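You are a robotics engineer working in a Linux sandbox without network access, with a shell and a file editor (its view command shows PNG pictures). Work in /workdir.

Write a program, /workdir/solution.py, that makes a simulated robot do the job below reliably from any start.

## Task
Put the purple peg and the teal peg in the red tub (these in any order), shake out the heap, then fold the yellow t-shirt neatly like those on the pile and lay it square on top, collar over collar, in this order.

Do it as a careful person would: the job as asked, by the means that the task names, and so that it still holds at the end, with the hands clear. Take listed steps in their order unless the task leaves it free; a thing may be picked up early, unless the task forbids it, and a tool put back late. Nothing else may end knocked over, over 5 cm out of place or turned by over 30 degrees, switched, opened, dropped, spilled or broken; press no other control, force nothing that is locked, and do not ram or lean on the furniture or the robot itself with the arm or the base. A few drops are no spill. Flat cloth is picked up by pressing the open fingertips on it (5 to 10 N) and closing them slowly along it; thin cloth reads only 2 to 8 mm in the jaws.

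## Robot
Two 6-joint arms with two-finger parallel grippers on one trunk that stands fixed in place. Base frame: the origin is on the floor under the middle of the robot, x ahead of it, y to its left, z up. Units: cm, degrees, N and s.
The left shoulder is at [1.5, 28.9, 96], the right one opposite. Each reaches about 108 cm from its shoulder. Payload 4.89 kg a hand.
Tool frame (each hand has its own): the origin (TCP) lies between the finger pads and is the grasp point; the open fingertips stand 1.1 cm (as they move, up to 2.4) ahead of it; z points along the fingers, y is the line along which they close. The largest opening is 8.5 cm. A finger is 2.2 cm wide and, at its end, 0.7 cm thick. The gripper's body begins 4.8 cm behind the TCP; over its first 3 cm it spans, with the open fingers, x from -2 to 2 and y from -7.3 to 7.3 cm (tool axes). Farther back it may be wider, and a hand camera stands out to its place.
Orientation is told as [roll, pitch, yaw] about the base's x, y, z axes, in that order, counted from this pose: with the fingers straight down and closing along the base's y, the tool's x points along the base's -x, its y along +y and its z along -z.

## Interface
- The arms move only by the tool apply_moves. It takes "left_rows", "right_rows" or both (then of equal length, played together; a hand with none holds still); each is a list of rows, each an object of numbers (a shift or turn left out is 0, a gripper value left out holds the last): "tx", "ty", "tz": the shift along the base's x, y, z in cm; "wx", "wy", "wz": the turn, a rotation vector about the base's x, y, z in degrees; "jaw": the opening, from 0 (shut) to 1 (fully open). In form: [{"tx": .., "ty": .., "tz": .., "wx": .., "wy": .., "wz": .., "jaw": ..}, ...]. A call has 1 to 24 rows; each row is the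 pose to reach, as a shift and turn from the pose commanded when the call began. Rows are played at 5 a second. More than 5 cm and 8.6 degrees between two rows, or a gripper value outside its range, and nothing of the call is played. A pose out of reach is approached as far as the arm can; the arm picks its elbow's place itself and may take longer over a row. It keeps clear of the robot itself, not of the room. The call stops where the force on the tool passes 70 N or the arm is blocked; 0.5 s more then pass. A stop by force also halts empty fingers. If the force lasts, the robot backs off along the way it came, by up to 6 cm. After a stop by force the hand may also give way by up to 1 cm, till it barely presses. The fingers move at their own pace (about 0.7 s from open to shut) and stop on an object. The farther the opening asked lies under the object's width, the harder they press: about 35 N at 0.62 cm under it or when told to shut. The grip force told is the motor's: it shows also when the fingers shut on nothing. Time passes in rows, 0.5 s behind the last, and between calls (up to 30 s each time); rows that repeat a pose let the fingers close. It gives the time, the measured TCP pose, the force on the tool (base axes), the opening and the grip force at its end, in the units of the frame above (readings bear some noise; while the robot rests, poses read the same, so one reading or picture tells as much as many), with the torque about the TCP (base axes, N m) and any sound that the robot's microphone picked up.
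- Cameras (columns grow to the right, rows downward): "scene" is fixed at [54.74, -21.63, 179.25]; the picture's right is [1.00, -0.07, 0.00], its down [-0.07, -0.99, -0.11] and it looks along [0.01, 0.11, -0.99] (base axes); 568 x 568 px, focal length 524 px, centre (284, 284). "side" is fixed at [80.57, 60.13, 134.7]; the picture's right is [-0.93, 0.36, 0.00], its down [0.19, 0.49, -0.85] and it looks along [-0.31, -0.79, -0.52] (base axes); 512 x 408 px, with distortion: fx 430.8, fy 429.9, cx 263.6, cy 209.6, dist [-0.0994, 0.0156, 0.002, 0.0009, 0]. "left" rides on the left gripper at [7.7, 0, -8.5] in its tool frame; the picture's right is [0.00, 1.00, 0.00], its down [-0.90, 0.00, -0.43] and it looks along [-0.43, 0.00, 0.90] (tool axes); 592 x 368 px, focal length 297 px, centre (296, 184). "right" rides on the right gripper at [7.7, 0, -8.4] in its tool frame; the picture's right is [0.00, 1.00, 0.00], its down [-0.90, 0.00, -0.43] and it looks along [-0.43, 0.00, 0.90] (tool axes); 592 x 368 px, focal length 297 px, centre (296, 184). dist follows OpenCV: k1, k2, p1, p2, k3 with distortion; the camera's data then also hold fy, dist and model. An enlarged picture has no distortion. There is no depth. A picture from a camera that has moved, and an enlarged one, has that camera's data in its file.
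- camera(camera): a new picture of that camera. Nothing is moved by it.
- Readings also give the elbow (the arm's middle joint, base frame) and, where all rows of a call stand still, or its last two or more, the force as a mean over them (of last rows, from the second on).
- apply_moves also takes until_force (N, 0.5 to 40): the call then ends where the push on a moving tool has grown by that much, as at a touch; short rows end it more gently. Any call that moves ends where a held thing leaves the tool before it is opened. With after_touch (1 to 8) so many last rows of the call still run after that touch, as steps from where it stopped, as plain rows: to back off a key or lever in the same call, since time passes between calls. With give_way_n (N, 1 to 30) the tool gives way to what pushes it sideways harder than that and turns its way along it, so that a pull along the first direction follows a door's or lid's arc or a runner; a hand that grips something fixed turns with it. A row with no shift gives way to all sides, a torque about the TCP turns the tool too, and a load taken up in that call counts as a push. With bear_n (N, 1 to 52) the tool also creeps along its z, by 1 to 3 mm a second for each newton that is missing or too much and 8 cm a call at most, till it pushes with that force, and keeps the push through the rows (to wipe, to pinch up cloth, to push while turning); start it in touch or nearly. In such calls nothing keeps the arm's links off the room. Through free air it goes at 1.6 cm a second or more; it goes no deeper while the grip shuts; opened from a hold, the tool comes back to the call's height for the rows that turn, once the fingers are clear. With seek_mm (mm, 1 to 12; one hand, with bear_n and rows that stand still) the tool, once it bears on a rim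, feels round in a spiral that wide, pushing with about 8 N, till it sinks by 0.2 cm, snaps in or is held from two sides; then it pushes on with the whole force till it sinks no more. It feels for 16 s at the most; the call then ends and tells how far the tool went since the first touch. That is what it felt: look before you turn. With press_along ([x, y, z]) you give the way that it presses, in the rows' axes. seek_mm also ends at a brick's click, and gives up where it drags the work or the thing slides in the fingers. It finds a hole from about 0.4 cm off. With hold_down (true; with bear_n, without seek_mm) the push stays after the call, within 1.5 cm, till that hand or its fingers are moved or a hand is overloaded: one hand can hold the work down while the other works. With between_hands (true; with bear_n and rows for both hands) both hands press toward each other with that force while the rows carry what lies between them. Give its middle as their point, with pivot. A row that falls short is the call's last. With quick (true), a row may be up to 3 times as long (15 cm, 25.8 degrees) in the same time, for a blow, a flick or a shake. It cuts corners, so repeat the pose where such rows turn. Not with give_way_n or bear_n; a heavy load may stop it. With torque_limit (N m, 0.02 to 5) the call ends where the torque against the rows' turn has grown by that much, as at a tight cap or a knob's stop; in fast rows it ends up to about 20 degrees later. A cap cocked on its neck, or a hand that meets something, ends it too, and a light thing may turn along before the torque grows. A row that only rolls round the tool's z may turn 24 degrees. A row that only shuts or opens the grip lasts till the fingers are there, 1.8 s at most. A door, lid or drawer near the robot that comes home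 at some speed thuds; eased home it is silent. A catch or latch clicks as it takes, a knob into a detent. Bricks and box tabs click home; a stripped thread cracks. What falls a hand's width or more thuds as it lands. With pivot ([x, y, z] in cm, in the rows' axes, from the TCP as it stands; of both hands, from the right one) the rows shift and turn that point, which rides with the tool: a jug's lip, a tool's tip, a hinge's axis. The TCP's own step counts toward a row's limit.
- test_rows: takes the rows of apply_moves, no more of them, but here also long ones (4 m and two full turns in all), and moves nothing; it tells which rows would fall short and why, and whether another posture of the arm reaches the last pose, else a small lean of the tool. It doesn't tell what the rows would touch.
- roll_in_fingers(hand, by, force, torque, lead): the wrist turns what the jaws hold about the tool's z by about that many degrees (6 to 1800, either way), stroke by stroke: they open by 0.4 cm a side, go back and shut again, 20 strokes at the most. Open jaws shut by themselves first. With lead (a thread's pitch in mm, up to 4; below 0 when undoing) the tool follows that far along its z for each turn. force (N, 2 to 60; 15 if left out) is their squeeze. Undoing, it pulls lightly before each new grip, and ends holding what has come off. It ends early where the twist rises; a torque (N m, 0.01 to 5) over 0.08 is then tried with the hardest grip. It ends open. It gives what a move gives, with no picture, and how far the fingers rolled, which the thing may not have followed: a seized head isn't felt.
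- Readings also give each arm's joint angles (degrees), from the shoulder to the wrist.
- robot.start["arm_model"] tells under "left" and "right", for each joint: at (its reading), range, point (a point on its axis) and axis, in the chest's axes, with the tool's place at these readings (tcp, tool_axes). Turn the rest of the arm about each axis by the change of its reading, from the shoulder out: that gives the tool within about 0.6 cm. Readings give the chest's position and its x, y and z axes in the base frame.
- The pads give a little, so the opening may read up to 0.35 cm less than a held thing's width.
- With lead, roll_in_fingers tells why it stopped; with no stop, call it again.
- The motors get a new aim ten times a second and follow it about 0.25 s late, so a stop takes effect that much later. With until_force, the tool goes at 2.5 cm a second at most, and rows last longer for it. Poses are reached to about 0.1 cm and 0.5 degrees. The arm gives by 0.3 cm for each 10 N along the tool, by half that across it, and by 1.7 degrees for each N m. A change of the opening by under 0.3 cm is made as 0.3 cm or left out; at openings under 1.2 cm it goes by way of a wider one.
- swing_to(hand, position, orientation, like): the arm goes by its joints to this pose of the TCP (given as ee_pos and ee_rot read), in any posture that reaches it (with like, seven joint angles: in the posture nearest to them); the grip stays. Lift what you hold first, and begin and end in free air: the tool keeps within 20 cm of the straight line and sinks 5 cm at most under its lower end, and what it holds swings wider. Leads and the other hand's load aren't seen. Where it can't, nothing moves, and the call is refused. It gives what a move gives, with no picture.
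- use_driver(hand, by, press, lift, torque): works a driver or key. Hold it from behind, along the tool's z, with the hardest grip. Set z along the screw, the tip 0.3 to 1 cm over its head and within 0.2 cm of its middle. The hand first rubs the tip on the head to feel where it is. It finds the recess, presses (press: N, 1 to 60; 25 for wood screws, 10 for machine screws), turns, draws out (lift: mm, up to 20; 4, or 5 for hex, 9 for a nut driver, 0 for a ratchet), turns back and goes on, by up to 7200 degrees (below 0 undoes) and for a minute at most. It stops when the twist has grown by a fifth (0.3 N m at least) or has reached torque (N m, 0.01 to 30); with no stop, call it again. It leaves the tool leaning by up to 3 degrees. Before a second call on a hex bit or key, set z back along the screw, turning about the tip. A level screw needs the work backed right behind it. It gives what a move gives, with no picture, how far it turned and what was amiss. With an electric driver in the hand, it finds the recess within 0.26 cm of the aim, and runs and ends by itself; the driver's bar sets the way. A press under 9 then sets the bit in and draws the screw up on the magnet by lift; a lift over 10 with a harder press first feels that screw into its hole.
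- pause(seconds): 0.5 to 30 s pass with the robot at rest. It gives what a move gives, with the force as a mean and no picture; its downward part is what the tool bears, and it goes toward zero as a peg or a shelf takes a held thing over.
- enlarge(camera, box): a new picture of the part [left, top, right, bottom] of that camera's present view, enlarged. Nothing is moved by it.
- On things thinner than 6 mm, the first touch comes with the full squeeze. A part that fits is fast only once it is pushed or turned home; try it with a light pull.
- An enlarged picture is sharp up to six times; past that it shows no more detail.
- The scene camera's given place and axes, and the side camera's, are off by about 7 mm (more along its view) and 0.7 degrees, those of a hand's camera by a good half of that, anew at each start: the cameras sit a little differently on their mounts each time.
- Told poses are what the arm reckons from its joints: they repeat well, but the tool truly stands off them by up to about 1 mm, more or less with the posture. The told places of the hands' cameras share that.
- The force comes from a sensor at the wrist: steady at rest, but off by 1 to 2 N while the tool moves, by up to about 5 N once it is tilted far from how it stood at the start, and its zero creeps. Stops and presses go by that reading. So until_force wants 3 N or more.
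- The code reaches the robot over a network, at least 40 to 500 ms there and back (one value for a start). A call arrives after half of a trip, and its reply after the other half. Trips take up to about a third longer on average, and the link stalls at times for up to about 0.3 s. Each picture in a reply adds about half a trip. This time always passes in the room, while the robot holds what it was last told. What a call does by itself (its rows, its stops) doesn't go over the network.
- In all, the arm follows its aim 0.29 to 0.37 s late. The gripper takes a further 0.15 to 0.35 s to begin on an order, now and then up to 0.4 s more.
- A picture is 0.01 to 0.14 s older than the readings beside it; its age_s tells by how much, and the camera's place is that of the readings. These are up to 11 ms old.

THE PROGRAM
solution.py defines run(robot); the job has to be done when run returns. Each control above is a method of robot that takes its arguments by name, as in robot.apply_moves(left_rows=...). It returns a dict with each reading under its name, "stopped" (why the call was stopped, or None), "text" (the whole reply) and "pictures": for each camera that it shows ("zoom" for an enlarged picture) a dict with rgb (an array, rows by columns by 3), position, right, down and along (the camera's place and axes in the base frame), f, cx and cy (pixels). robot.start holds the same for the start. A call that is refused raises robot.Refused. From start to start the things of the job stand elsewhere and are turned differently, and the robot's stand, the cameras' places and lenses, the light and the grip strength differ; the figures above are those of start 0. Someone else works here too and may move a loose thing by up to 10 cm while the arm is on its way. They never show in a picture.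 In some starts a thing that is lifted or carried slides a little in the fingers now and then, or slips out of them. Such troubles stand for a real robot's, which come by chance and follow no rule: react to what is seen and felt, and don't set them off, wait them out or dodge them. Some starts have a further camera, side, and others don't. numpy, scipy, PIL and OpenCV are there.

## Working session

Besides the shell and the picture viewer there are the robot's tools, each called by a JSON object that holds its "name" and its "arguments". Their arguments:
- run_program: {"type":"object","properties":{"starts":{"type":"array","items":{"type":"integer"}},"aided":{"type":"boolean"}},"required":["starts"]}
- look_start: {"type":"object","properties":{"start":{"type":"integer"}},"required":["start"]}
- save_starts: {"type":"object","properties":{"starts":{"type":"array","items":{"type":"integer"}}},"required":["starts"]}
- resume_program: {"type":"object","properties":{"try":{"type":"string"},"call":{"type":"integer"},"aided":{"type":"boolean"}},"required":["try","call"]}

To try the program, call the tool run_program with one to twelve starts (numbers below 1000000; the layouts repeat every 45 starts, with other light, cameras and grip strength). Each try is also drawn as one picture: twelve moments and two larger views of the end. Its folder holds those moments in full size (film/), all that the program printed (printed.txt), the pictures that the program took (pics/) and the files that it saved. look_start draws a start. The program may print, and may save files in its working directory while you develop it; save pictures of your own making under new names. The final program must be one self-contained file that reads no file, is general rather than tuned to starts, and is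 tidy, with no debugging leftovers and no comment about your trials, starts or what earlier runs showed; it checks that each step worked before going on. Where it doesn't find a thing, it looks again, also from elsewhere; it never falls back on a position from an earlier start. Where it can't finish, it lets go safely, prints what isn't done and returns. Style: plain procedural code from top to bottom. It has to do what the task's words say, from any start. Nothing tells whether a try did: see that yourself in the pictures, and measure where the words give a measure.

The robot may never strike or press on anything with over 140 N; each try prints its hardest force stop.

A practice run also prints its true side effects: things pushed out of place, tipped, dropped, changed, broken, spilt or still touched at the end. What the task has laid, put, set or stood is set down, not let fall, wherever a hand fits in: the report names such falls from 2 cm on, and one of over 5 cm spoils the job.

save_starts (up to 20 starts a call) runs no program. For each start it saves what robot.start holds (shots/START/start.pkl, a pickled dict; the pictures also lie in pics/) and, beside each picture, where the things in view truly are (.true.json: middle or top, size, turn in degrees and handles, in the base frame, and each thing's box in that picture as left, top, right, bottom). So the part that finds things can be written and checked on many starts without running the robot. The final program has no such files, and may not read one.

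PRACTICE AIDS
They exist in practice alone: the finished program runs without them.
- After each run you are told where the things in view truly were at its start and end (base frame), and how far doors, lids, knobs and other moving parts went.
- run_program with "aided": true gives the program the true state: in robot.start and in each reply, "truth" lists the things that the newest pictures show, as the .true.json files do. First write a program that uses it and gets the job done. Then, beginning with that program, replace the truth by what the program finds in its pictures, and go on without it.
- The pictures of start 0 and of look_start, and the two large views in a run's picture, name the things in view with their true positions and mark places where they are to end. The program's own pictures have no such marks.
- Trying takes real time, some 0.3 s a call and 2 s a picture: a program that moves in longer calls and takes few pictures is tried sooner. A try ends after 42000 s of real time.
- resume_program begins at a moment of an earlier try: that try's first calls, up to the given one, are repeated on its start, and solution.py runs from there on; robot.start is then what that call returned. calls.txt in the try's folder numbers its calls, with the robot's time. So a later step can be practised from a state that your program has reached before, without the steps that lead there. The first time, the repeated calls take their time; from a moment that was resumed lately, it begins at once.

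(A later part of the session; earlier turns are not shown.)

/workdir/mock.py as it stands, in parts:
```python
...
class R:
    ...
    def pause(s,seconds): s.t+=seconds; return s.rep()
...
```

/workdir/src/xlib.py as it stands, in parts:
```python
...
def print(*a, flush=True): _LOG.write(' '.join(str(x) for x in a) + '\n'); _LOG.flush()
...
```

View /workdir/pics/m1.png

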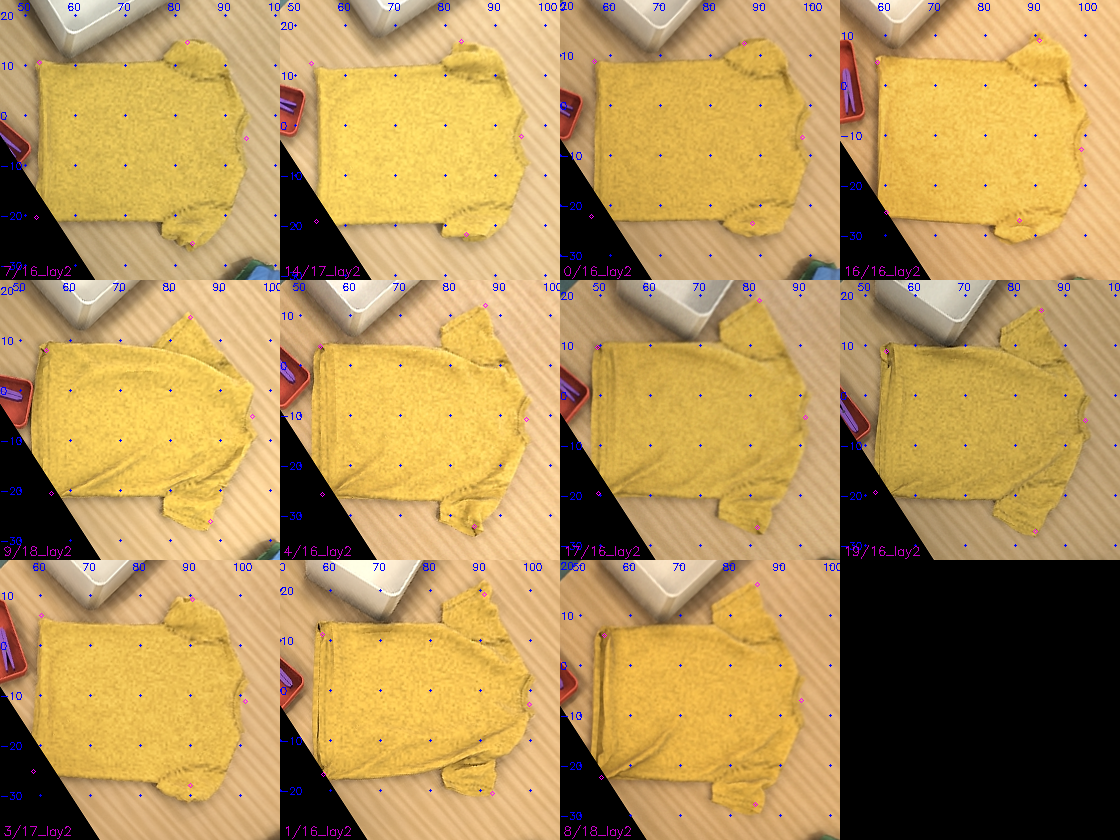

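View /workdir/pics/m.png

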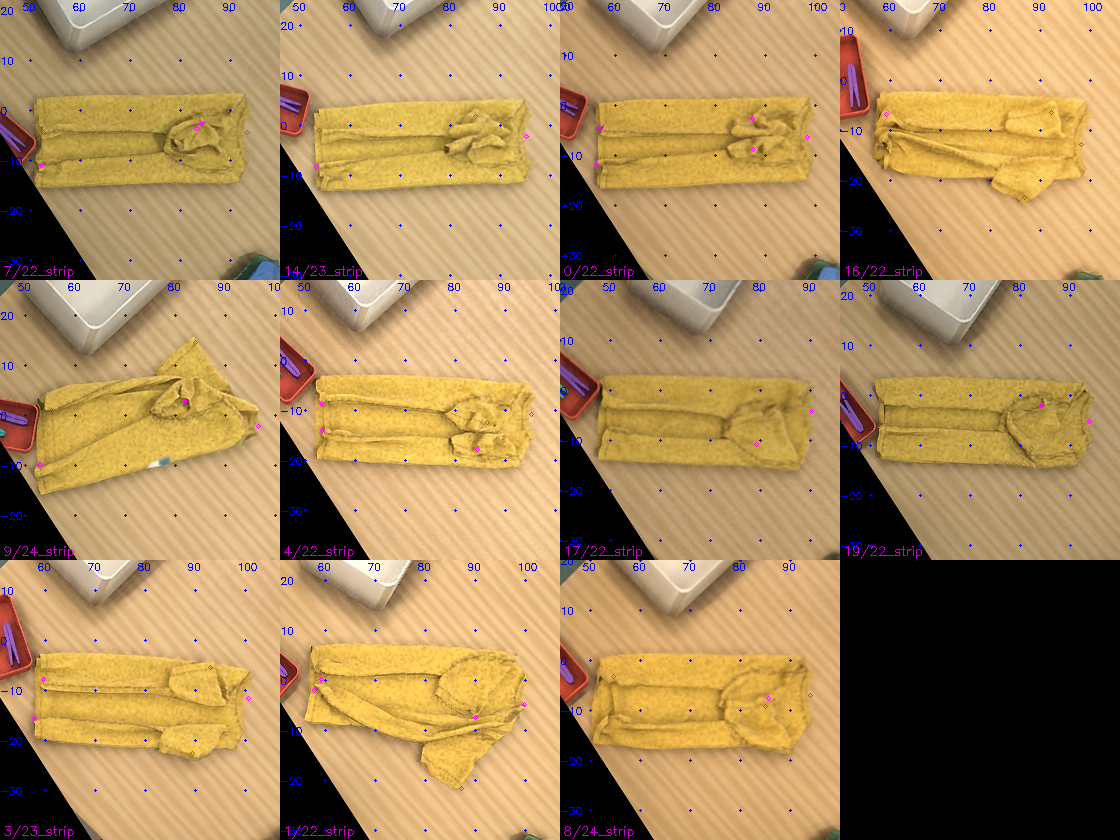

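```bash
cd /workdir; python3 view.py 3 10 19 bundle,laid 008 7,8,19; cp pics/m.png pics/m1.png; python3 view.py 3 0.8 raw scoopH,liftedF,overF,downF,downH,laid 008 7 0; awk '/^bundle/{f=1} f' runs/008_start7/log.txt | cut -c1-300
```

```text
bundle {middle:[84.5 -5.8] axis:<1.3> length:22.24 width:18.07}
TRUTH bundle {centre:[82.9 -5.5 75.4] top_z:78.1 own_corners:[[96.4 -10 74.2] [94.1 -3.6 74.2] [83 -2.9 75.4] [82.2 -3.9 76.2]] lies_open:0.27 neck:[92.4 -4.8 74.2]}
  . travel<lift_folded n12  clk 193.2 real 3905 | [ 52.   36.  111.9   0.2   0.1  -0.1] F[ 0.5 -0.5 -0.3] w8.51 | [75.7 -5.9 76.6 96.4 10.   0.9] F[0.9 0.2 0.4] w6.05  
  . lift_folded<stack_shirt n3  clk 195.4 real 3973 | [ 52.   36.  111.9   0.2   0.1  -0.1] F[ 0.6 -0.5  0. ] w8.51 | [75.7 -5.9 74.1 96.4 10.   1. ] F[0.2 0.  2.9] w6.05  
  . lift_folded<stack_shirt n1  clk 196.3 real 4006 | [ 52.   36.  111.9   0.2   0.1  -0.1] F[ 0.6 -0.4  0.1] w8.51 | [76.7 -5.8 74.1 96.4 10.   1. ] F[-0.6  0.5  2.8] w6.05  
  . lift_folded<stack_shirt n7  clk 198.7 real 4113 | [ 52.   36.  111.9   0.2   0.1  -0.1] F[ 0.3 -0.6  0.1] w8.51 | [75.9 -5.9 74.7 96.2 10.6  1.3] F[ 3.1 -0.1  9.5] w0.93  
  . lift_folded<stack_shirt n1  clk 199.6 real 4162 | [ 52.   36.  111.9   0.2   0.1  -0.1] F[ 0.3 -0.6 -0.2] w8.51 | [75.9 -5.9 74.7 96.2 10.6  1.3] F[2.8 0.5 9.7] w0.93  
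TRUTH scoopH {centre:[81.5 -5.5 75.3] top_z:78.1 own_corners:[[94.9 -10.1 74.2] [92.1 -3.8 74.2] [81.4 -3.1 75.3] [80.4 -4.1 75.9]] lies_open:0.24 neck:[91 -4.8 74.2]}
  . lift_folded<stack_shirt n11  clk 202.8 real 4300 | [ 52.   36.  111.9   0.2   0.1  -0.1] F[ 0.5 -0.9  0.4] w8.51 | [ 83.7  -5.1 102.9  96.2   5.    0. ] F[ 0.1  0.5 -0.4] w0.83  
TRUTH liftedH {centre:[84.3 -5.3 97.2] top_z:106.4 own_corners:[[86.4 -12.4 85.1] [86.4 -4.7 86.6] [84.5 -2.7 96.7] [85.3 -3.5 98.4]] lies_open:0.1 neck:[81.3 -6 86.8]}
TRUTH liftedF {centre:[84.6 -5.3 97.2] top_z:106.4 own_corners:[[87.3 -12.3 85.2] [87.2 -4.6 86.7] [84.8 -2.7 96.7] [85.5 -3.5 98.5]] lies_open:0.11 neck:[82.1 -6 86.7]}
stack goals [18.6 18.6 13.8 8.7 4.8 2.5]
  . lay_on_pile<stack_shirt n24  clk 209 real 4559 | [ 52.   36.  111.9   0.1   0.1  -0.1] F[ 0.9 -0.7  0.3] w8.51 | [ 99.7 -34.1 101.6 -44.8  28.7  27.3] F[0.9 0.4 0.8] w0.64  
  . lay_on_pile<stack_shirt n1  clk 210.8 real 4622 | [ 52.   36.  111.9   0.2   0.1  -0.1] F[ 0.4 -0.4  1.2] w8.51 | [100.9 -36.3 101.6 -44.7  31.6  31.9] F[0.6 1.  0.2] w0.61  
TRUTH overH {centre:[100.8 -35.8 94.9] top_z:104 own_corners:[[97.1 -32.4 81.7] [100.1 -35.9 84] [103 -36.5 94.3] [102 -37 96.2]] lies_open:0.1 neck:[102.8 -31.7 85.6]}
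TRUTH overF {centre:[100.7 -35.8 94.9] top_z:104 own_corners:[[97.1 -32.2 81.8] [100 -36 84] [103 -36.5 94.3] [102 -37 96.2]] lies_open:0.1 neck:[102.8 -31.9 85.6]}
  . lay_on_pile<stack_shirt n19  clk 216 real 4832 | [ 52.   36.1 112.    0.2   0.1  -0.1] F[ 0.9 -0.8  0.8] w8.51 | [ 89.8 -47.4  78.7 -44.3  32.6  32.7] F[ 3.8  5.5 15.3] w0.77  
TRUTH downH {centre:[93.5 -42.7 79.8] top_z:83.3 own_corners:[[96.9 -32.1 78.4] [99.1 -36.7 79.5] [96.3 -43.2 80.7] [94.6 -44.8 78.9]] lies_open:0.22 neck:[100.1 -35.4 81.5]}
TRUTH downF {centre:[93.5 -42.7 79.8] top_z:83.3 own_corners:[[96.9 -32.1 78.4] [99.1 -36.7 79.5] [96.3 -43.2 80.7] [94.6 -44.8 78.9]] lies_open:0.22 neck:[100.1 -35.4 81.5]}
  . lay_on_pile<stack_shirt n1  clk 218.3 real 4937 | [ 52.   36.  112.    0.2   0.1  -0.1] F[ 1.  -0.8  0.9] w8.51 | [ 89.7 -47.7  78.6 -44.9  32.1  31.8] F[2.4 0.4 4.2] w3.04  
  . lay_on_pile<stack_shirt n9  clk 221.6 real 5043 | [ 52.   36.  112.    0.2   0.1  -0.1] F[ 1.  -0.9  0.5] w8.51 | [ 84.  -53.3  86.4 -45.   31.9  31.8] F[0.8 1.1 1.1] w2.94  
  . travel<pile_pictures n7  clk 224.7 real 5059 | [ 52.1  35.9 112.    0.2   0.1  -0.1] F[ 1.  -0.7  0.3] w8.51 | [ 88.5 -35.7 104.4 -41.7   6.8  -5.9] F[ 0.5 -0.1  0.4] w8.51  
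  . travel<pile_pictures n11  clk 228.6 real 5077 | [ 52.   36.  112.    0.2   0.1  -0.1] F[ 0.6 -1.   0.9] w8.51 | [ 88.5 -48.2 104.3  42.2   6.7   5.9] F[0.5 0.3 0.7] w8.51  
collar detail 0.0224 0.0389
laid [ 89.8 -45.2] -125 19.37 16.63 6.477
TRUTH laid {centre:[89.4 -46.7 79.9] top_z:82.7 own_corners:[[92.9 -36.1 78.3] [95.4 -40.7 79.3] [92.6 -47.2 80.8] [90.6 -48.8 79.1]] lies_open:0.23 neck:[96.2 -38.9 81]}
```

View /workdir/pics/m1.png

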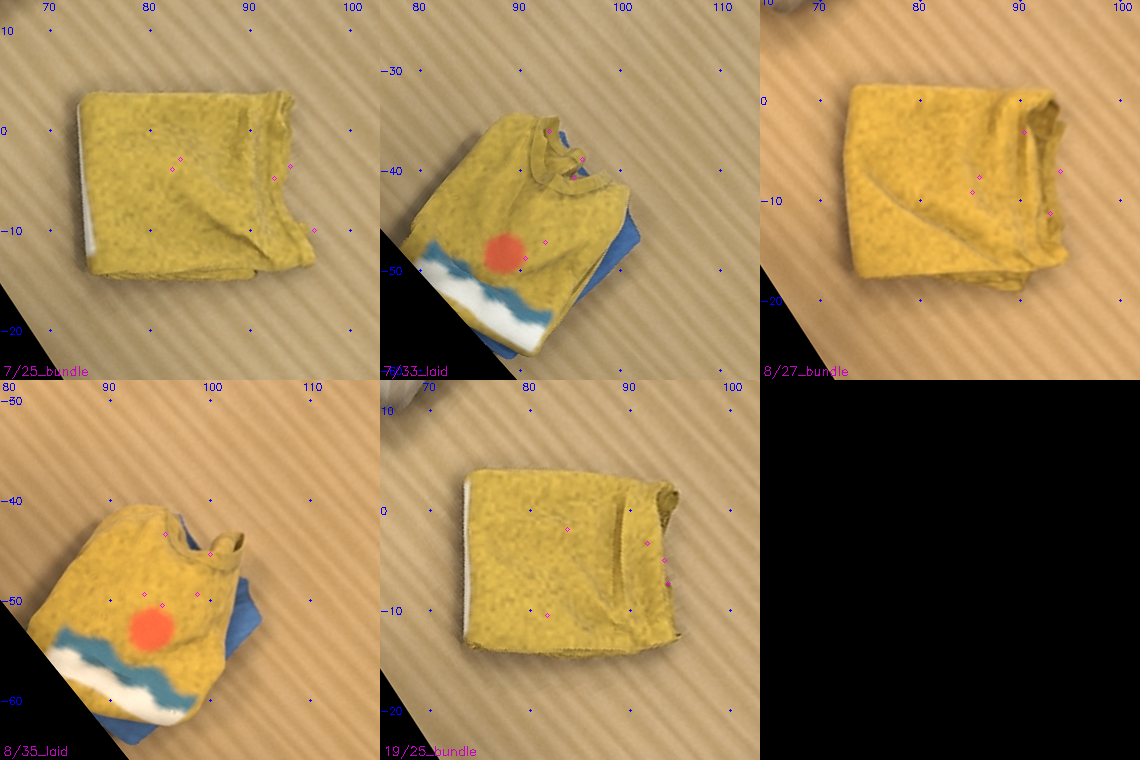

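View /workdir/pics/m.png

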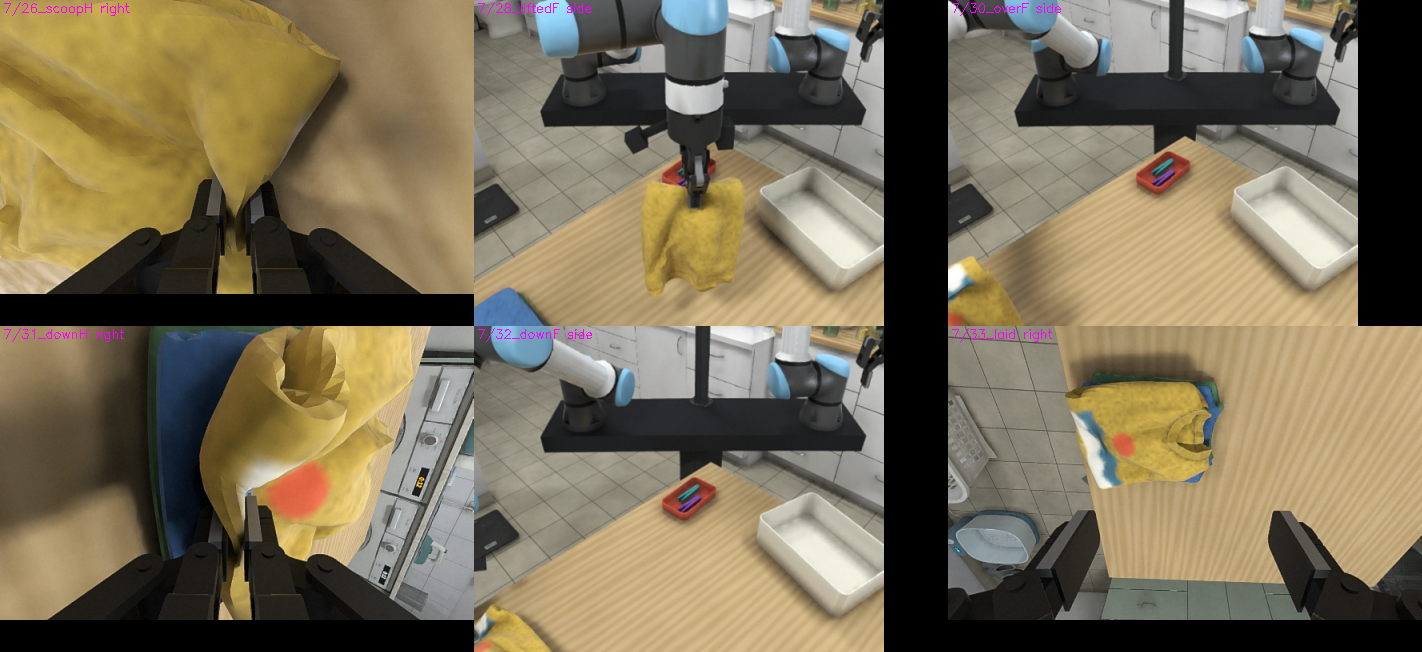

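```bash
cd /workdir; python3 view.py 4 4.5 32 lay1 008 7,14,0,16,9,4,17,19,3,1,8,10; cp pics/m.png pics/m1.png; python3 view.py 6 4.5 24 heap 008 7,14,0,16,3,9,4,17,19,1,8,10; grep -h -E "^TRUTH (heap|lay1|lay2)" runs/008_start{7,4}/log.txt; cat shots/0/pics/*scene.true.json | head -c 2500
```

```text
TRUTH heap {centre:[73.8 -4.1 77.2] top_z:85.1 own_corners:[[68.6 -10 74.1] [73 -4.3 74.1] [84.2 -7.5 74.1] [64.5 -2.5 74.1]] lies_open:0.2 neck:[81.3 0.3 74.5]}
TRUTH lay1 {centre:[68.7 -15.6 74.9] top_z:77.9 own_corners:[[56.1 1.6 74.3] [84.3 -0.2 74.2] [90 -23.3 74.8] [50.8 -22 76.8]] lies_open:0.59 neck:[69.1 -10.8 74.6]}
TRUTH lay2 {centre:[74.8 -5.1 74.5] top_z:77.3 own_corners:[[52.3 -20.4 74.2] [52.9 10.5 74.6] [82.6 14.6 74.1] [83.5 -25.6 75.2]] lies_open:0.93 neck:[94.3 -4.7 74.2]}
TRUTH heap {centre:[74.7 -12.9 77.2] top_z:85.1 own_corners:[[79.9 -7 74.1] [75.5 -12.7 74.1] [64.3 -9.4 74.1] [84 -14.5 74.1]] lies_open:0.21 neck:[67.2 -17.2 74.5]}
TRUTH lay1 {centre:[69.8 -15.6 74.9] top_z:77.2 own_corners:[[81.9 3.3 74.4] [52.7 -0.9 74.2] [48.2 -21.6 74.2] [87.9 -23.7 75.9]] lies_open:0.61 neck:[70.6 -12.6 74.2]}
TRUTH lay2 {centre:[75.3 -11 74.4] top_z:76.7 own_corners:[[54.5 -25.9 76.4] [54.1 3.7 75.8] [87.1 11.9 74.7] [84.9 -32.3 75]] lies_open:0.95 neck:[95.3 -10.8 74.4]}
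{"time_s": 0.0, "things": [{"name": "purple peg", "centre": [68.5, -25.4, 74.8], "size": [8.4, 1.8, 1.6], "yaw": 7.0, "tilt": 0, "foot_top_z": [74.0, 75.6], "box": [329, 350, 372, 366]}, {"name": "red tub", "top": [46.1, 0.0, 74.4], "size": [14.0, 8.0], "yaw": 158.0}, {"name": "teal peg", "centre": [85.9, -29.9, 74.8], "size": [8.4, 1.8, 1.6], "yaw": -168.0, "tilt": 0, "foot_top_z": [74.0, 75.6], "box": [418, 367, 463, 386]}, {"name": "yellow t-shirt", "centre": [80.9, -4.1, 77.2], "corners": [[70.1, -7.6, 74.4], [92.5, -9.0, 74.8], [91.0, -0.2, 74.2], [68.9, -2.0, 74.4]], "top_z": 85.1, "own_corners": [[75.6, -10.0, 74.1], [80.1, -4.3, 74.1], [91.3, -7.5, 74.1], [71.6, -2.5, 74.1]], "lies_open": 0.2, "neck": [88.4, 0.3, 74.5], "box": [341, 204, 463, 288]}, {"name": "small washing basket", "centre": [70.2, 26.7, 78.2], "size": [28.0, 19.0, 8.5], "yaw": -132.0, "tilt": 0, "foot_top_z": [74.0, 82.5], "box": [262, 24, 418, 181]}, {"name": "red tub", "centre": [46.1, 0.0, 75.5], "size": [15.0, 9.0, 3.0], "yaw": -22.0, "tilt": 0, "foot_top_z": [74.0, 77.0], "box": [186, 207, 269, 271]}]}
```

View /workdir/pics/m1.png

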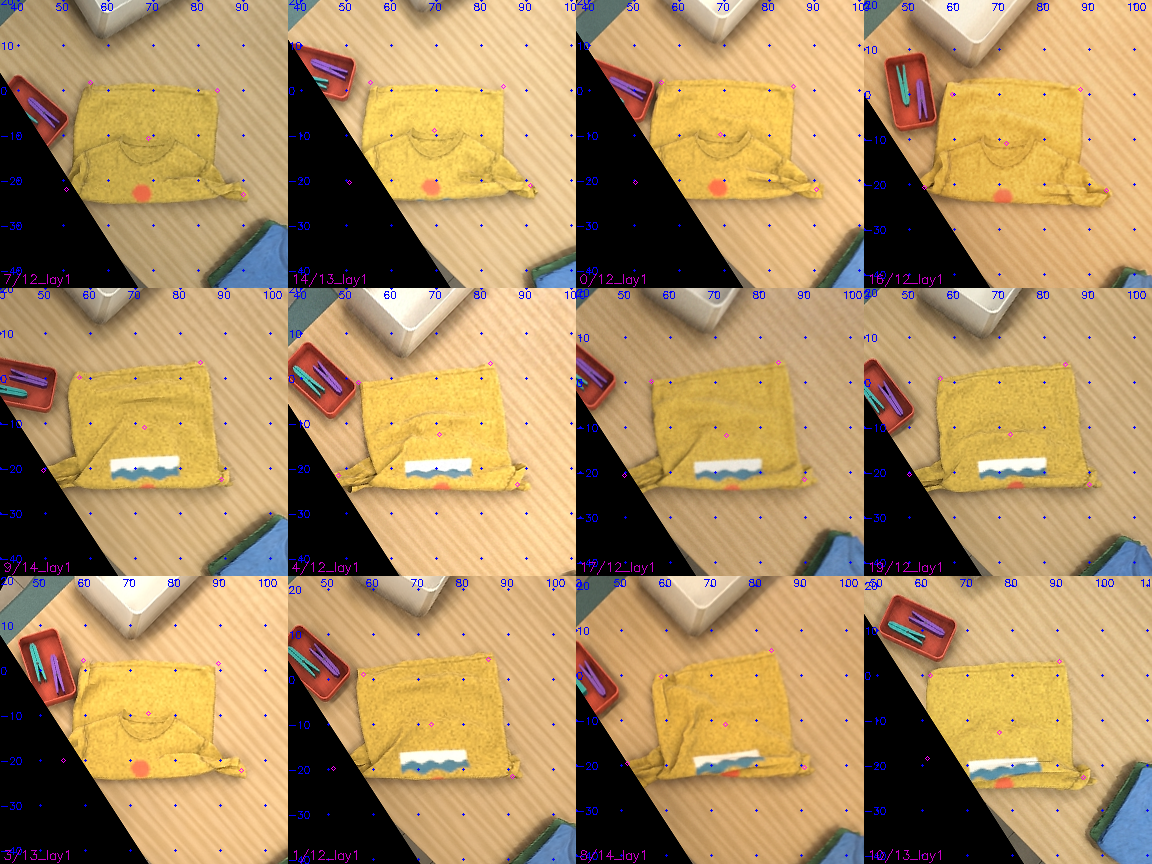

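View /workdir/pics/m.png

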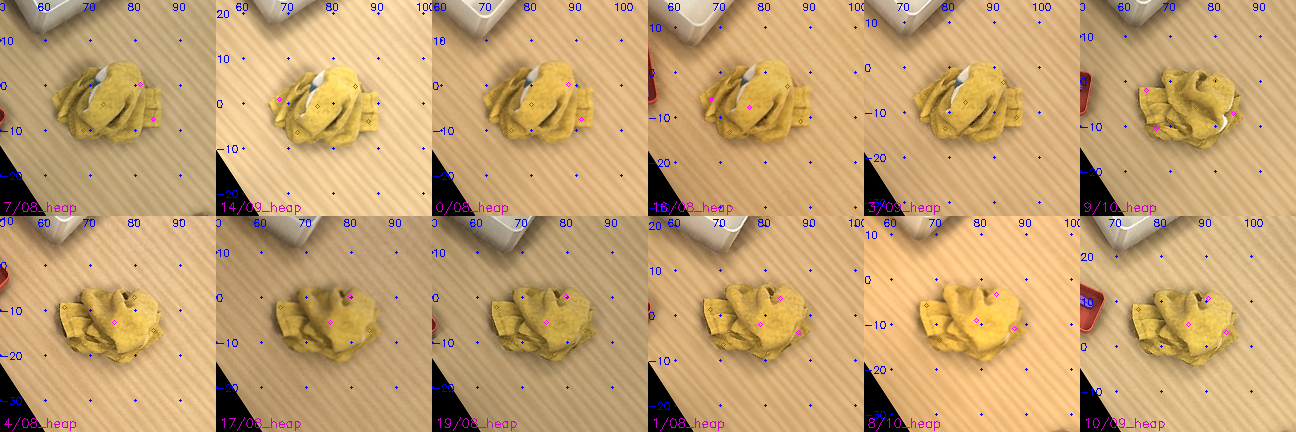

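```bash
cd /workdir; python3 view.py 2 1.25 raw lay2 008 7,17,1; cp pics/m.png pics/m1.png;  python3 view.py 4 0.62 raw hangF 008 7,0,14,4,17,19,9,8 0; python3 - <<'E'
import cv2
for f in ('m1','m'): print(cv2.imread(f'/workdir/pics/{f}.png').shape)
E
```

```text
(1380, 1480, 3)
(1012, 1268, 3)
```

View /workdir/pics/m1.png

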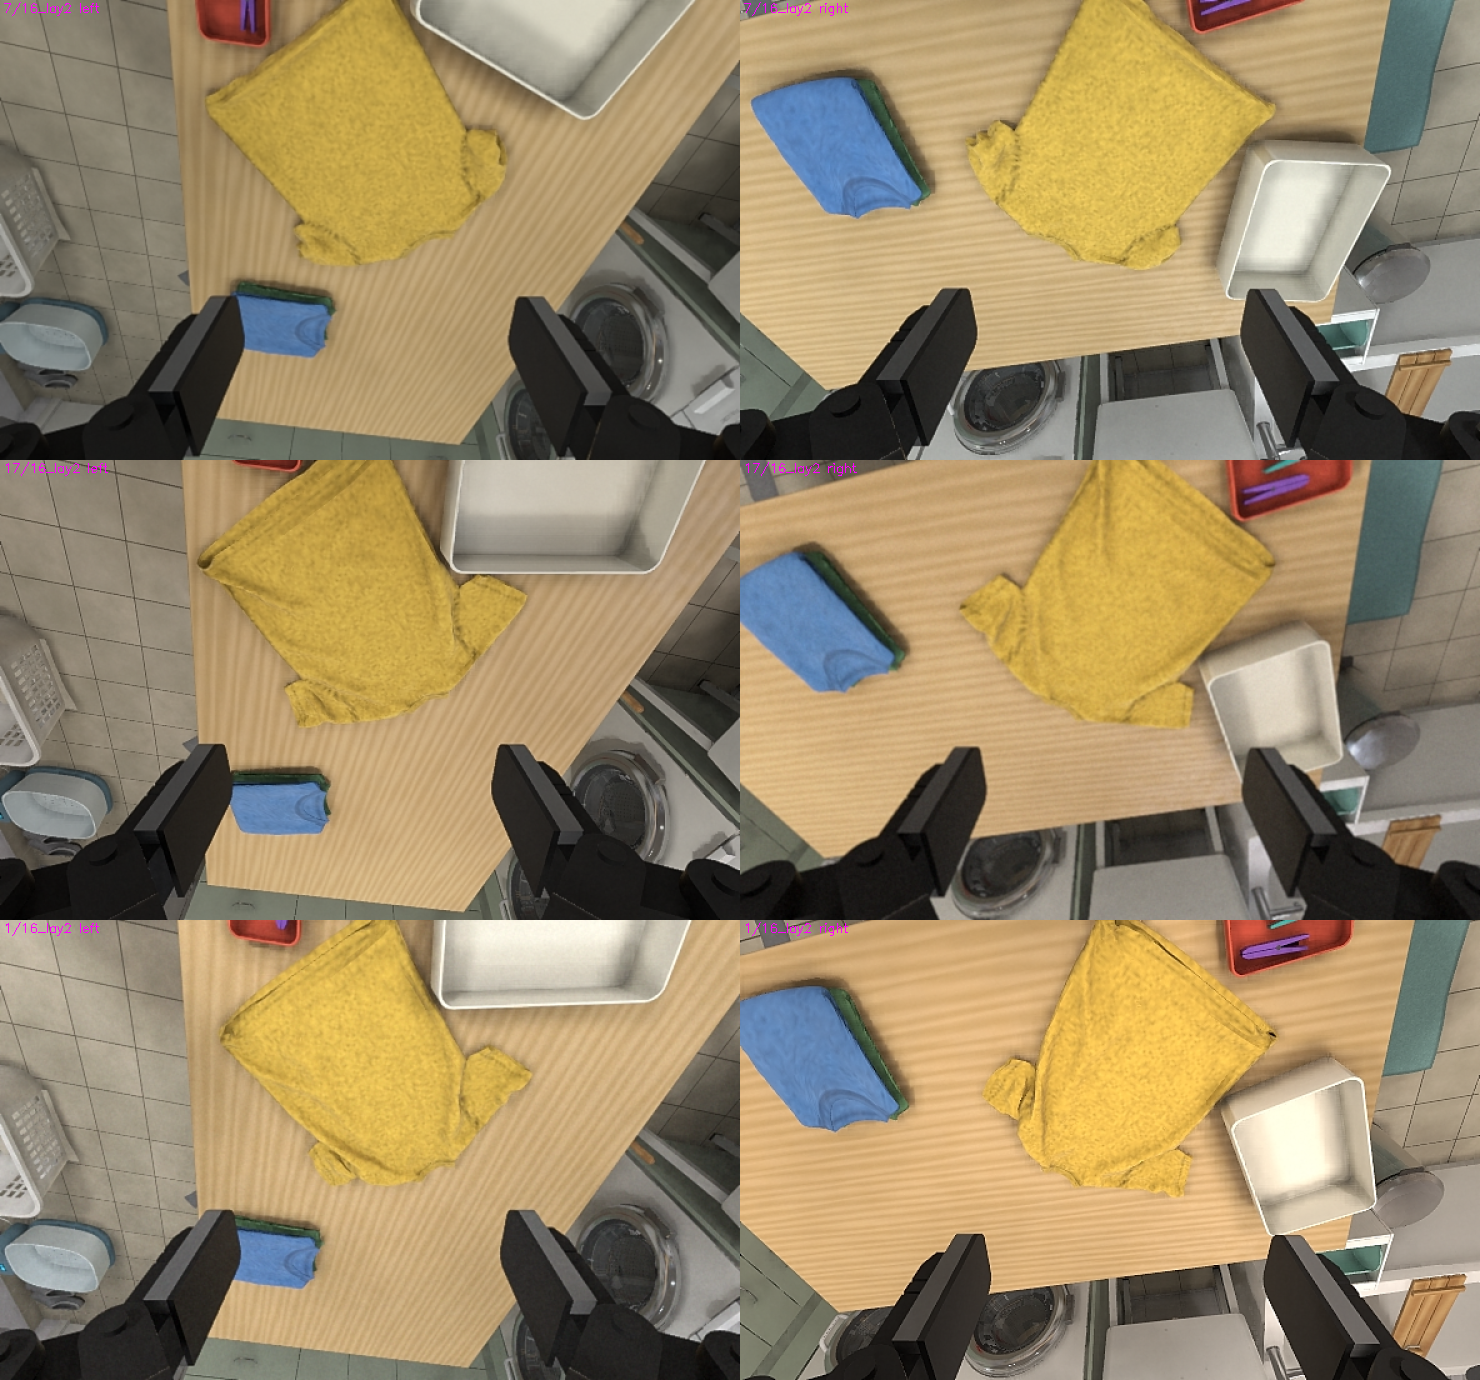

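View /workdir/pics/m.png

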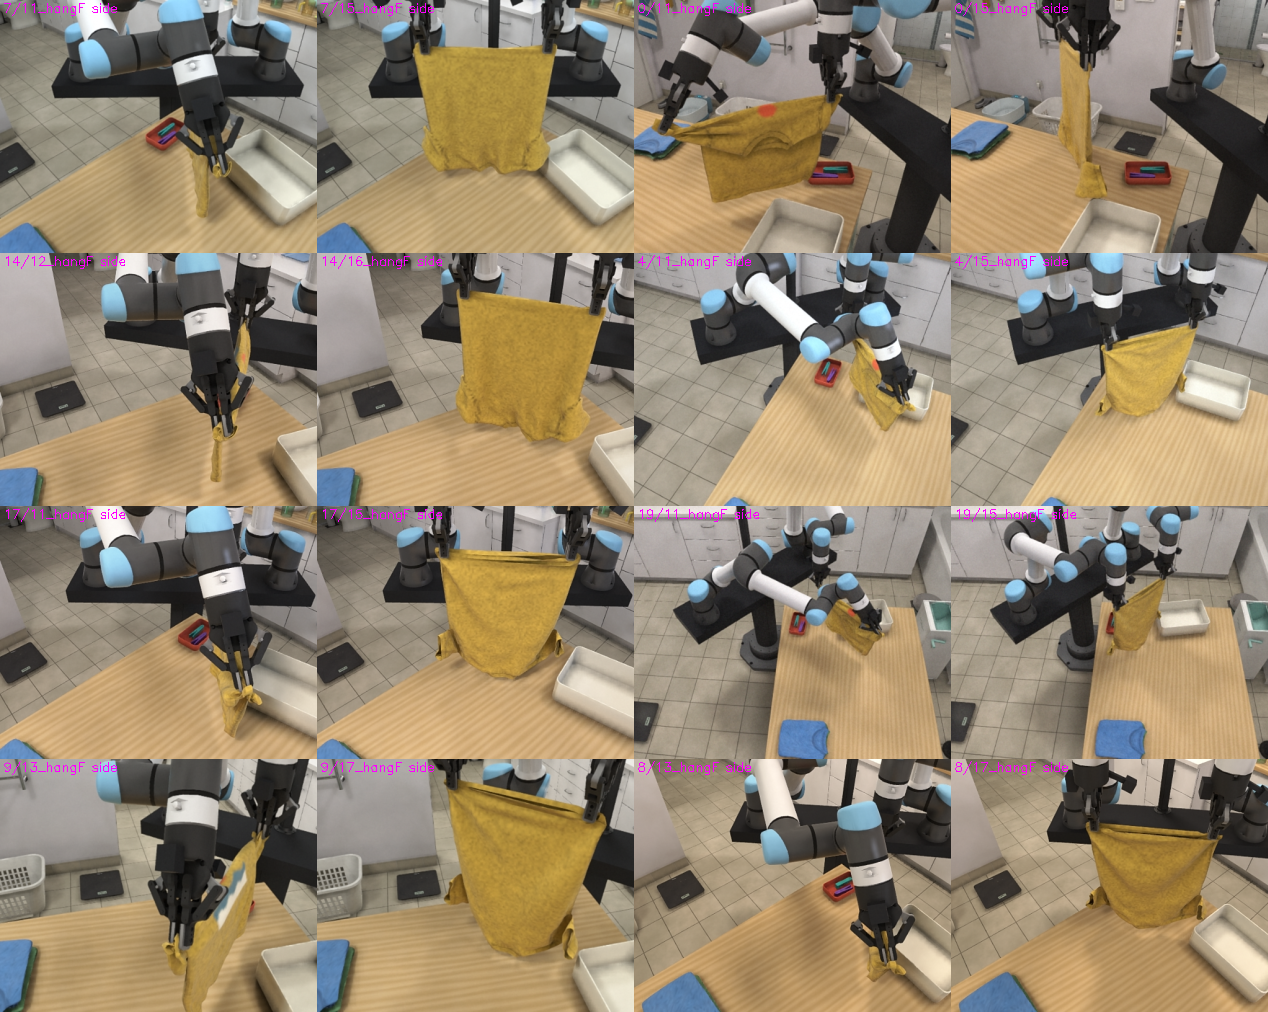

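```bash
cd /workdir; cp solution.py /tmp/solution_008.py; cat > solution.py <<'E'
import time
def run(robot):
    print('t0', time.strftime('%H:%M:%S', time.gmtime()))
    robot.pause(seconds=8)
    print('t1', time.strftime('%H:%M:%S', time.gmtime()))
E
for n in 7 4 17; do grep -A1 -B1 "until_force': 3" runs/008_start$n/log.txt | cut -c1-220; done; grep -h "^frame" runs/008_start*/log.txt | cut -c1-260
```

```text
frame {origin:[56.7 -7.5] axis:<1.8> width:31.61 top:[39.1 39.9 40.5 41.3 42.1 42.2 41.5 41.3 41.6 42.9 42.2 41.5 40.3 39.1 38.7] length:42.1 sleeves:[19.52 19.82] area:1369}
frame {origin:[56.9 -2.5] axis:<0.9> width:30.47 top:[35.7 38.2 40.  41.3 42.1 43.1 43.1 42.4 42.9 43.5 42.2 41.3 40.3 39.1 38.1] length:42.94 sleeves:[22.99 19.03] area:1341}
frame {origin:[ 68.1 -14.4] axis:<-1.9> width:8.968 top:[-1000.  -1000.     31.8    33.4    38.9    40.6    42.3    43.     43.1    40.6    32.     30.4 -1000.  -1000.  -1000. ] length:40.57 sleeves:[7.634 10.89] area:467.8}
frame {origin:[54.2 -3.9] axis:<1.8> width:31.42 top:[38.1 38.7 39.5 40.3 41.1 41.7 41.  40.3 40.6 41.4 41.5 40.8 39.6 38.6 38. ] length:41.1 sleeves:[20.25 19.88] area:1350}
frame {origin:[ 58.5 -10.6] axis:<-2.7> width:32.15 top:[37.7 38.6 39.5 40.2 41.1 41.  40.7 40.3 40.4 41.4 41.6 40.4 39.4 37.8 37.4] length:41.01 sleeves:[22.29 19.69] area:1366}
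frame {origin:[48.  -4.8] axis:<-0.9> width:30.87 top:[39.2 40.2 40.9 41.6 42.4 42.6 43.  42.8 42.5 43.2 43.2 42.1 41.1 40.1 39. ] length:42.76 sleeves:[24.27 22.72] area:1433}
frame {origin:[52.4 -4.9] axis:<-1.8> width:30.39 top:[37.3 38.  39.  39.7 40.3 41.  42.5 41.9 41.1 41.8 42.  40.7 39.8 38.5 37.2] length:41.76 sleeves:[23.66 21.86] area:1347}
frame {origin:[ 59.2 -10.3] axis:<-2.7> width:31 top:[38.2 38.9 39.8 40.4 41.1 41.3 40.9 40.6 40.7 41.6 41.8 40.7 39.9 38.8 37.9] length:41.07 sleeves:[21.48 19.26] area:1345}
frame {origin:[ 52.1 -10.6] axis:<-2.7> width:30.72 top:[38.6 39.5 40.4 41.1 41.9 42.8 43.5 42.4 42.3 42.7 43.2 41.8 40.7 39.6 38.5] length:42.73 sleeves:[23.9 21.65] area:1402}
frame {origin:[52.7 -5.3] axis:<0.9> width:31.65 top:[38.3 39.1 39.6 40.6 41.2 41.  40.7 40.5 41.3 42.1 41.6 40.6 39.7 38.7 38.2] length:41.17 sleeves:[19.87 22.13] area:1375}
frame {origin:[53.  -7.5] axis:<-0.0> width:30.56 top:[37.  37.7 38.7 39.5 40.5 41.5 41.  40.5 40.7 41.5 40.5 39.7 38.7 37.7 36.7] length:40.75 sleeves:[23.5 22] area:1349}
frame {origin:[53.2 -5.6] axis:<-1.8> width:30.05 top:[37.8 38.5 39.6 40.8 42.  43.  43.7 43.1 42.3 42.5 42.9 42.6 40.5 38.7 36.9] length:42.92 sleeves:[21.31 20.63] area:1319}
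```

{"name": "run_program", "arguments": {"starts": [0]}}

```text
start 0: the program ran to its end; ended at 9 s after 1 calls; force stops 0; side effects: none; picture: runs/009_start0/film.png
truly, at the start (base frame, cm): purple peg middle [68.5, -25.4, 74.8], turned 7.0 degrees; red tub top [46.1, 0.0, 74.4], turned 158.0 degrees; teal peg middle [85.9, -29.9, 74.8], turned -168.0 degrees; yellow t-shirt middle [80.9, -4.1, 77.2], its own corners (two of the hem, then the upper outer ends) [[75.6, -10.0, 74.1], [80.1, -4.3, 74.1], [91.3, -7.5, 74.1], [71.6, -2.5, 74.1]], the middle of its top edge [88.4, 0.3, 74.5], 20% lying open; small washing basket middle [70.2, 26.7, 78.2], turned -132.0 degrees; red tub middle [46.1, 0.0, 75.5], turned -22.0 degrees
truly, at the end (base frame, cm): purple peg middle [68.5, -25.4, 74.8], turned 7.0 degrees; red tub top [46.1, 0.0, 74.4], turned 158.0 degrees; teal peg middle [85.9, -29.9, 74.8], turned -168.0 degrees; yellow t-shirt middle [80.9, -4.1, 77.2], its own corners (two of the hem, then the upper outer ends) [[75.6, -10.0, 74.1], [80.1, -4.3, 74.1], [91.3, -7.5, 74.1], [71.6, -2.5, 74.1]], the middle of its top edge [88.4, 0.3, 74.5], 20% lying open; small washing basket middle [70.2, 26.7, 78.2], turned -132.0 degrees; red tub middle [46.1, 0.0, 75.5], turned -22.0 degrees
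t0 12:16:02
t1 12:16:32
```

{"name": "run_program", "arguments": {"starts": [1]}}

```text
start 1: the program ran to its end; ended at 9 s after 1 calls; force stops 0; side effects: none; picture: runs/010_start1/film.png
truly, at the start (base frame, cm): purple peg middle [66.5, -20.6, 74.8], turned 116.0 degrees; red tub top [46.7, 1.6, 74.4], turned 137.0 degrees; teal peg middle [81.9, -29.9, 74.8], turned -75.0 degrees; yellow t-shirt middle [78.2, -2.3, 77.2], its own corners (two of the hem, then the upper outer ends) [[83.5, 3.6, 74.1], [79.0, -2.1, 74.1], [67.8, 1.2, 74.1], [87.5, -3.8, 74.1]], the middle of its top edge [70.7, -6.6, 74.5], 21% lying open; small washing basket middle [70.2, 28.9, 78.2], turned -121.0 degrees; red tub middle [46.7, 1.6, 75.5], turned -43.0 degrees
truly, at the end (base frame, cm): purple peg middle [66.5, -20.6, 74.8], turned 116.0 degrees; red tub top [46.7, 1.6, 74.4], turned 137.0 degrees; teal peg middle [81.9, -29.9, 74.8], turned -75.0 degrees; yellow t-shirt middle [78.2, -2.3, 77.2], its own corners (two of the hem, then the upper outer ends) [[83.5, 3.6, 74.1], [79.0, -2.1, 74.1], [67.8, 1.2, 74.1], [87.5, -3.8, 74.1]], the middle of its top edge [70.7, -6.6, 74.5], 21% lying open; small washing basket middle [70.2, 28.9, 78.2], turned -121.0 degrees; red tub middle [46.7, 1.6, 75.5], turned -43.0 degrees
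t0 12:17:45
t1 12:18:20
```

```bash
cd /workdir; cp /tmp/solution_008.py solution.py; python3 - <<'E'
import pickle,glob
for f in sorted(glob.glob('runs/008_start*/*_pile.pkl')):
    d=pickle.load(open(f,'rb'))
    print(f,[(k,v.get('centre'),v.get('size'),v.get('yaw'),v.get('foot_top_z')) for k,v in d['truth'].items() if 'peg' not in k and 'tub' not in k and 'basket' not in k and 'yellow' not in k], {k:(v.round(1) if hasattr(v,'round') else round(v,1)) for k,v in d['pile'].items()})
E
python3 view.py 4 0.62 raw pile 008 7,10,4,14,17,3; grep -h "until_force.: 3" runs/008_start{7,4,17,0}/log.txt | cut -c1-250; grep -h "hang_and" runs/008_start7/log.txt | cut -c1-250
```

```text
runs/008_start0/07_pile.pkl [('folded blue t-shirt', [101.1, -43.8, 77.1], [18.9, 22.9, 2.1], -37.0, [76.1, 78.2]), ('folded green t-shirt', [101.3, -42.3, 75.0], [18.9, 22.9, 2.1], -40.0, [73.8, 76.2])] {'middle': array([100.9, -44.5]), 'axis': array([0.6, 0.8]), 'length': 20.7, 'width': 17.1, 'height': np.float64(4.3)}
runs/008_start1/07_pile.pkl [('folded green t-shirt', [100.6, -43.6, 75.0], [18.9, 22.9, 2.1], -48.0, [73.8, 76.2]), ('folded blue t-shirt', [100.0, -44.5, 77.1], [18.9, 22.9, 2.1], -46.0, [76.1, 78.2])] {'middle': array([ 99.6, -44.2]), 'axis': array([0.7, 0.7]), 'length': 20.0, 'width': 16.6, 'height': np.float64(5.3)}
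runs/008_start10/07_pile.pkl [('folded blue t-shirt', [110.0, -31.4, 77.1], [18.9, 22.9, 2.1], -33.0, [76.1, 78.2]), ('folded green t-shirt', [109.8, -29.8, 75.0], [18.9, 22.9, 2.1], -35.0, [73.8, 76.2])] {'middle': array([109.9, -32.2]), 'axis': array([0.5, 0.9]), 'length': 21.3, 'width': 17.3, 'height': np.float64(3.5)}
runs/008_start10/08_pile.pkl [('folded blue t-shirt', [110.0, -31.4, 77.1], [18.9, 22.9, 2.1], -33.0, [76.1, 78.2]), ('folded green t-shirt', [109.8, -29.8, 75.0], [18.9, 22.9, 2.1], -35.0, [73.8, 76.2])] {'middle': array([110. , -32.1]), 'axis': array([0.5, 0.9]), 'length': 21.5, 'width': 17.4, 'height': np.float64(3.5)}
runs/008_start14/07_pile.pkl [('folded blue t-shirt', [102.7, -44.1, 77.1], [18.9, 22.9, 2.1], -67.0, [76.1, 78.2]), ('folded green t-shirt', [103.1, -43.2, 75.0], [18.9, 22.9, 2.1], -69.0, [73.8, 76.2])] {'middle': array([102.3, -44.8]), 'axis': array([0.9, 0.4]), 'length': 20.7, 'width': 17.1, 'height': np.float64(3.5)}
runs/008_start14/08_pile.pkl [('folded blue t-shirt', [102.7, -44.1, 77.1], [18.9, 22.9, 2.1], -67.0, [76.1, 78.2]), ('folded green t-shirt', [103.1, -43.2, 75.0], [18.9, 22.9, 2.1], -69.0, [73.8, 76.2])] {'middle': array([102.3, -44.8]), 'axis': array([0.9, 0.4]), 'length': 20.6, 'width': 16.9, 'height': np.float64(3.8)}
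runs/008_start16/07_pile.pkl [('folded green t-shirt', [99.1, -50.3, 75.0], [18.9, 22.9, 2.1], -40.0, [73.8, 76.2]), ('folded blue t-shirt', [99.0, -51.8, 77.1], [18.9, 22.9, 2.1], -38.0, [76.1, 78.2])] {'middle': array([ 98.8, -51.9]), 'axis': array([0.6, 0.8]), 'length': 21.0, 'width': 17.2, 'height': np.float64(4.4)}
runs/008_start17/07_pile.pkl [('folded blue t-shirt', [97.6, -45.6, 77.1], [18.9, 22.9, 2.1], -33.0, [76.1, 78.2]), ('folded green t-shirt', [97.5, -44.0, 75.0], [18.9, 22.9, 2.1], -36.0, [73.8, 76.2])] {'middle': array([ 97.8, -45.9]), 'axis': array([0.5, 0.8]), 'length': 21.3, 'width': 17.4, 'height': np.float64(3.4)}
runs/008_start19/07_pile.pkl [('folded blue t-shirt', [96.4, -47.1, 77.1], [18.9, 22.9, 2.1], -47.0, [76.1, 78.2]), ('folded green t-shirt', [97.1, -46.3, 75.0], [18.9, 22.9, 2.1], -49.0, [73.8, 76.2])] {'middle': array([ 96.3, -47.4]), 'axis': array([0.7, 0.7]), 'length': 21.0, 'width': 17.0, 'height': np.float64(3.8)}
runs/008_start3/07_pile.pkl [('folded blue t-shirt', [108.3, -49.7, 77.1], [18.9, 22.9, 2.1], -54.0, [76.1, 78.2]), ('folded green t-shirt', [109.3, -49.3, 75.0], [18.9, 22.9, 2.1], -56.0, [73.8, 76.2])] {'middle': array([108.3, -50.2]), 'axis': array([0.8, 0.6]), 'length': 21.5, 'width': 17.5, 'height': np.float64(2.5)}
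runs/008_start3/08_pile.pkl [('folded blue t-shirt', [108.3, -49.7, 77.1], [18.9, 22.9, 2.1], -54.0, [76.1, 78.2]), ('folded green t-shirt', [109.3, -49.3, 75.0], [18.9, 22.9, 2.1], -56.0, [73.8, 76.2])] {'middle': array([108. , -50.3]), 'axis': array([0.8, 0.6]), 'length': 21.0, 'width': 17.3, 'height': np.float64(3.0)}
runs/008_start4/07_pile.pkl [('folded blue t-shirt', [99.0, -55.6, 77.1], [18.9, 22.9, 2.1], -57.0, [76.1, 78.2]), ('folded green t-shirt', [99.7, -55.0, 75.0], [18.9, 22.9, 2.1], -60.0, [73.8, 76.2])] {'middle': array([ 98.7, -56. ]), 'axis': array([0.8, 0.6]), 'length': 20.9, 'width': 17.1, 'height': np.float64(3.7)}
runs/008_start7/07_pile.pkl [('folded blue t-shirt', [95.4, -41.7, 77.1], [18.9, 22.9, 2.1], -46.0, [76.1, 78.2]), ('folded green t-shirt', [96.0, -40.9, 75.0], [18.9, 22.9, 2.1], -48.0, [73.8, 76.2])] {'middle': array([ 95.3, -41.9]), 'axis': array([0.7, 0.7]), 'length': 21.4, 'width': 17.7, 'height': np.float64(3.0)}
runs/008_start8/09_pile.pkl [('folded blue t-shirt', [98.6, -46.5, 77.1], [18.9, 22.9, 2.1], -43.0, [76.1, 78.2]), ('folded green t-shirt', [99.0, -45.5, 75.0], [18.9, 22.9, 2.1], -46.0, [73.8, 76.2])] {'middle': array([ 98.5, -46.9]), 'axis': array([0.7, 0.7]), 'length': 21.5, 'width': 17.8, 'height': np.float64(3.0)}
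runs/008_start9/09_pile.pkl [('folded blue t-shirt', [99.5, -42.5, 77.1], [18.9, 22.9, 2.1], -52.0, [76.1, 78.2]), ('folded green t-shirt', [100.5, -42.0, 75.0], [18.9, 22.9, 2.1], -55.0, [73.8, 76.2])] {'middle': array([ 99.3, -42.9]), 'axis': array([0.8, 0.6]), 'length': 21.9, 'width': 17.9, 'height': np.float64(3.3)}
  . hang_and_shake<shake_by_ends n12  clk 83.8 real 763 | [ 52.5   4.  104.9  -6.7  -0.   -0.1] F[ 0.5  0.1 -0.2] w0.77 | [ 87.5   4.  105.   -6.   35.   15.1] F[0.  0.3 0.2] w0.48  
  . hang_and_shake<shake_by_ends n9 {until_force:3} clk 85.9 real 921 | [ 50.1   4.  104.9  -6.3   0.1  -0.1] F[2.8 0.6 0.1] w0.77 | [ 89.9   4.1 105.   -5.9  35.1  15. ] F[-2.3  0.3  1.1] w0.48 stopped in row 7 (right hand): the force on the tool ch
  . hang_and_shake<shake_by_ends n10 {quick:True} clk 88.6 real 1111 | [ 50.    4.  105.1  -6.3   0.1  -0.1] F[ 2.7 -0.1  0. ] w0.77 | [ 89.9   4.  105.   -5.9  35.3  15. ] F[-2.5  0.6  0.7] w0.48  
  . hang_and_shake<shake_by_hem n17  clk 112.8 real 1833 | [ 63.    7.2 116.5  89.8  -0.   -0.3] F[0.9 0.3 0.2] w0.32 | [ 63.1 -17.2 116.4  89.8   0.    0.1] F[-0.2  0.6 -0.1] w0.35  
  . hang_and_shake<shake_by_hem n8 {until_force:3} clk 114.6 real 1894 | [ 62.9   8.9 116.5  89.7  -0.1  -0.4] F[ 0.7 -2.3  0.3] w0.32 | [ 63.  -18.9 116.5  89.7   0.    0.1] F[0.4 1.6 0.3] w0.35 stopped in row 6 (left hand): the force on the tool ch
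  . hang_and_shake<shake_by_hem n10 {quick:True} clk 117.8 real 1998 | [ 62.9   8.8 116.6  89.7  -0.   -0.4] F[ 0.9 -2.2  0. ] w0.32 | [ 63.1 -18.9 116.5  89.7   0.    0.1] F[0.2 1.8 0.3] w0.35  
```

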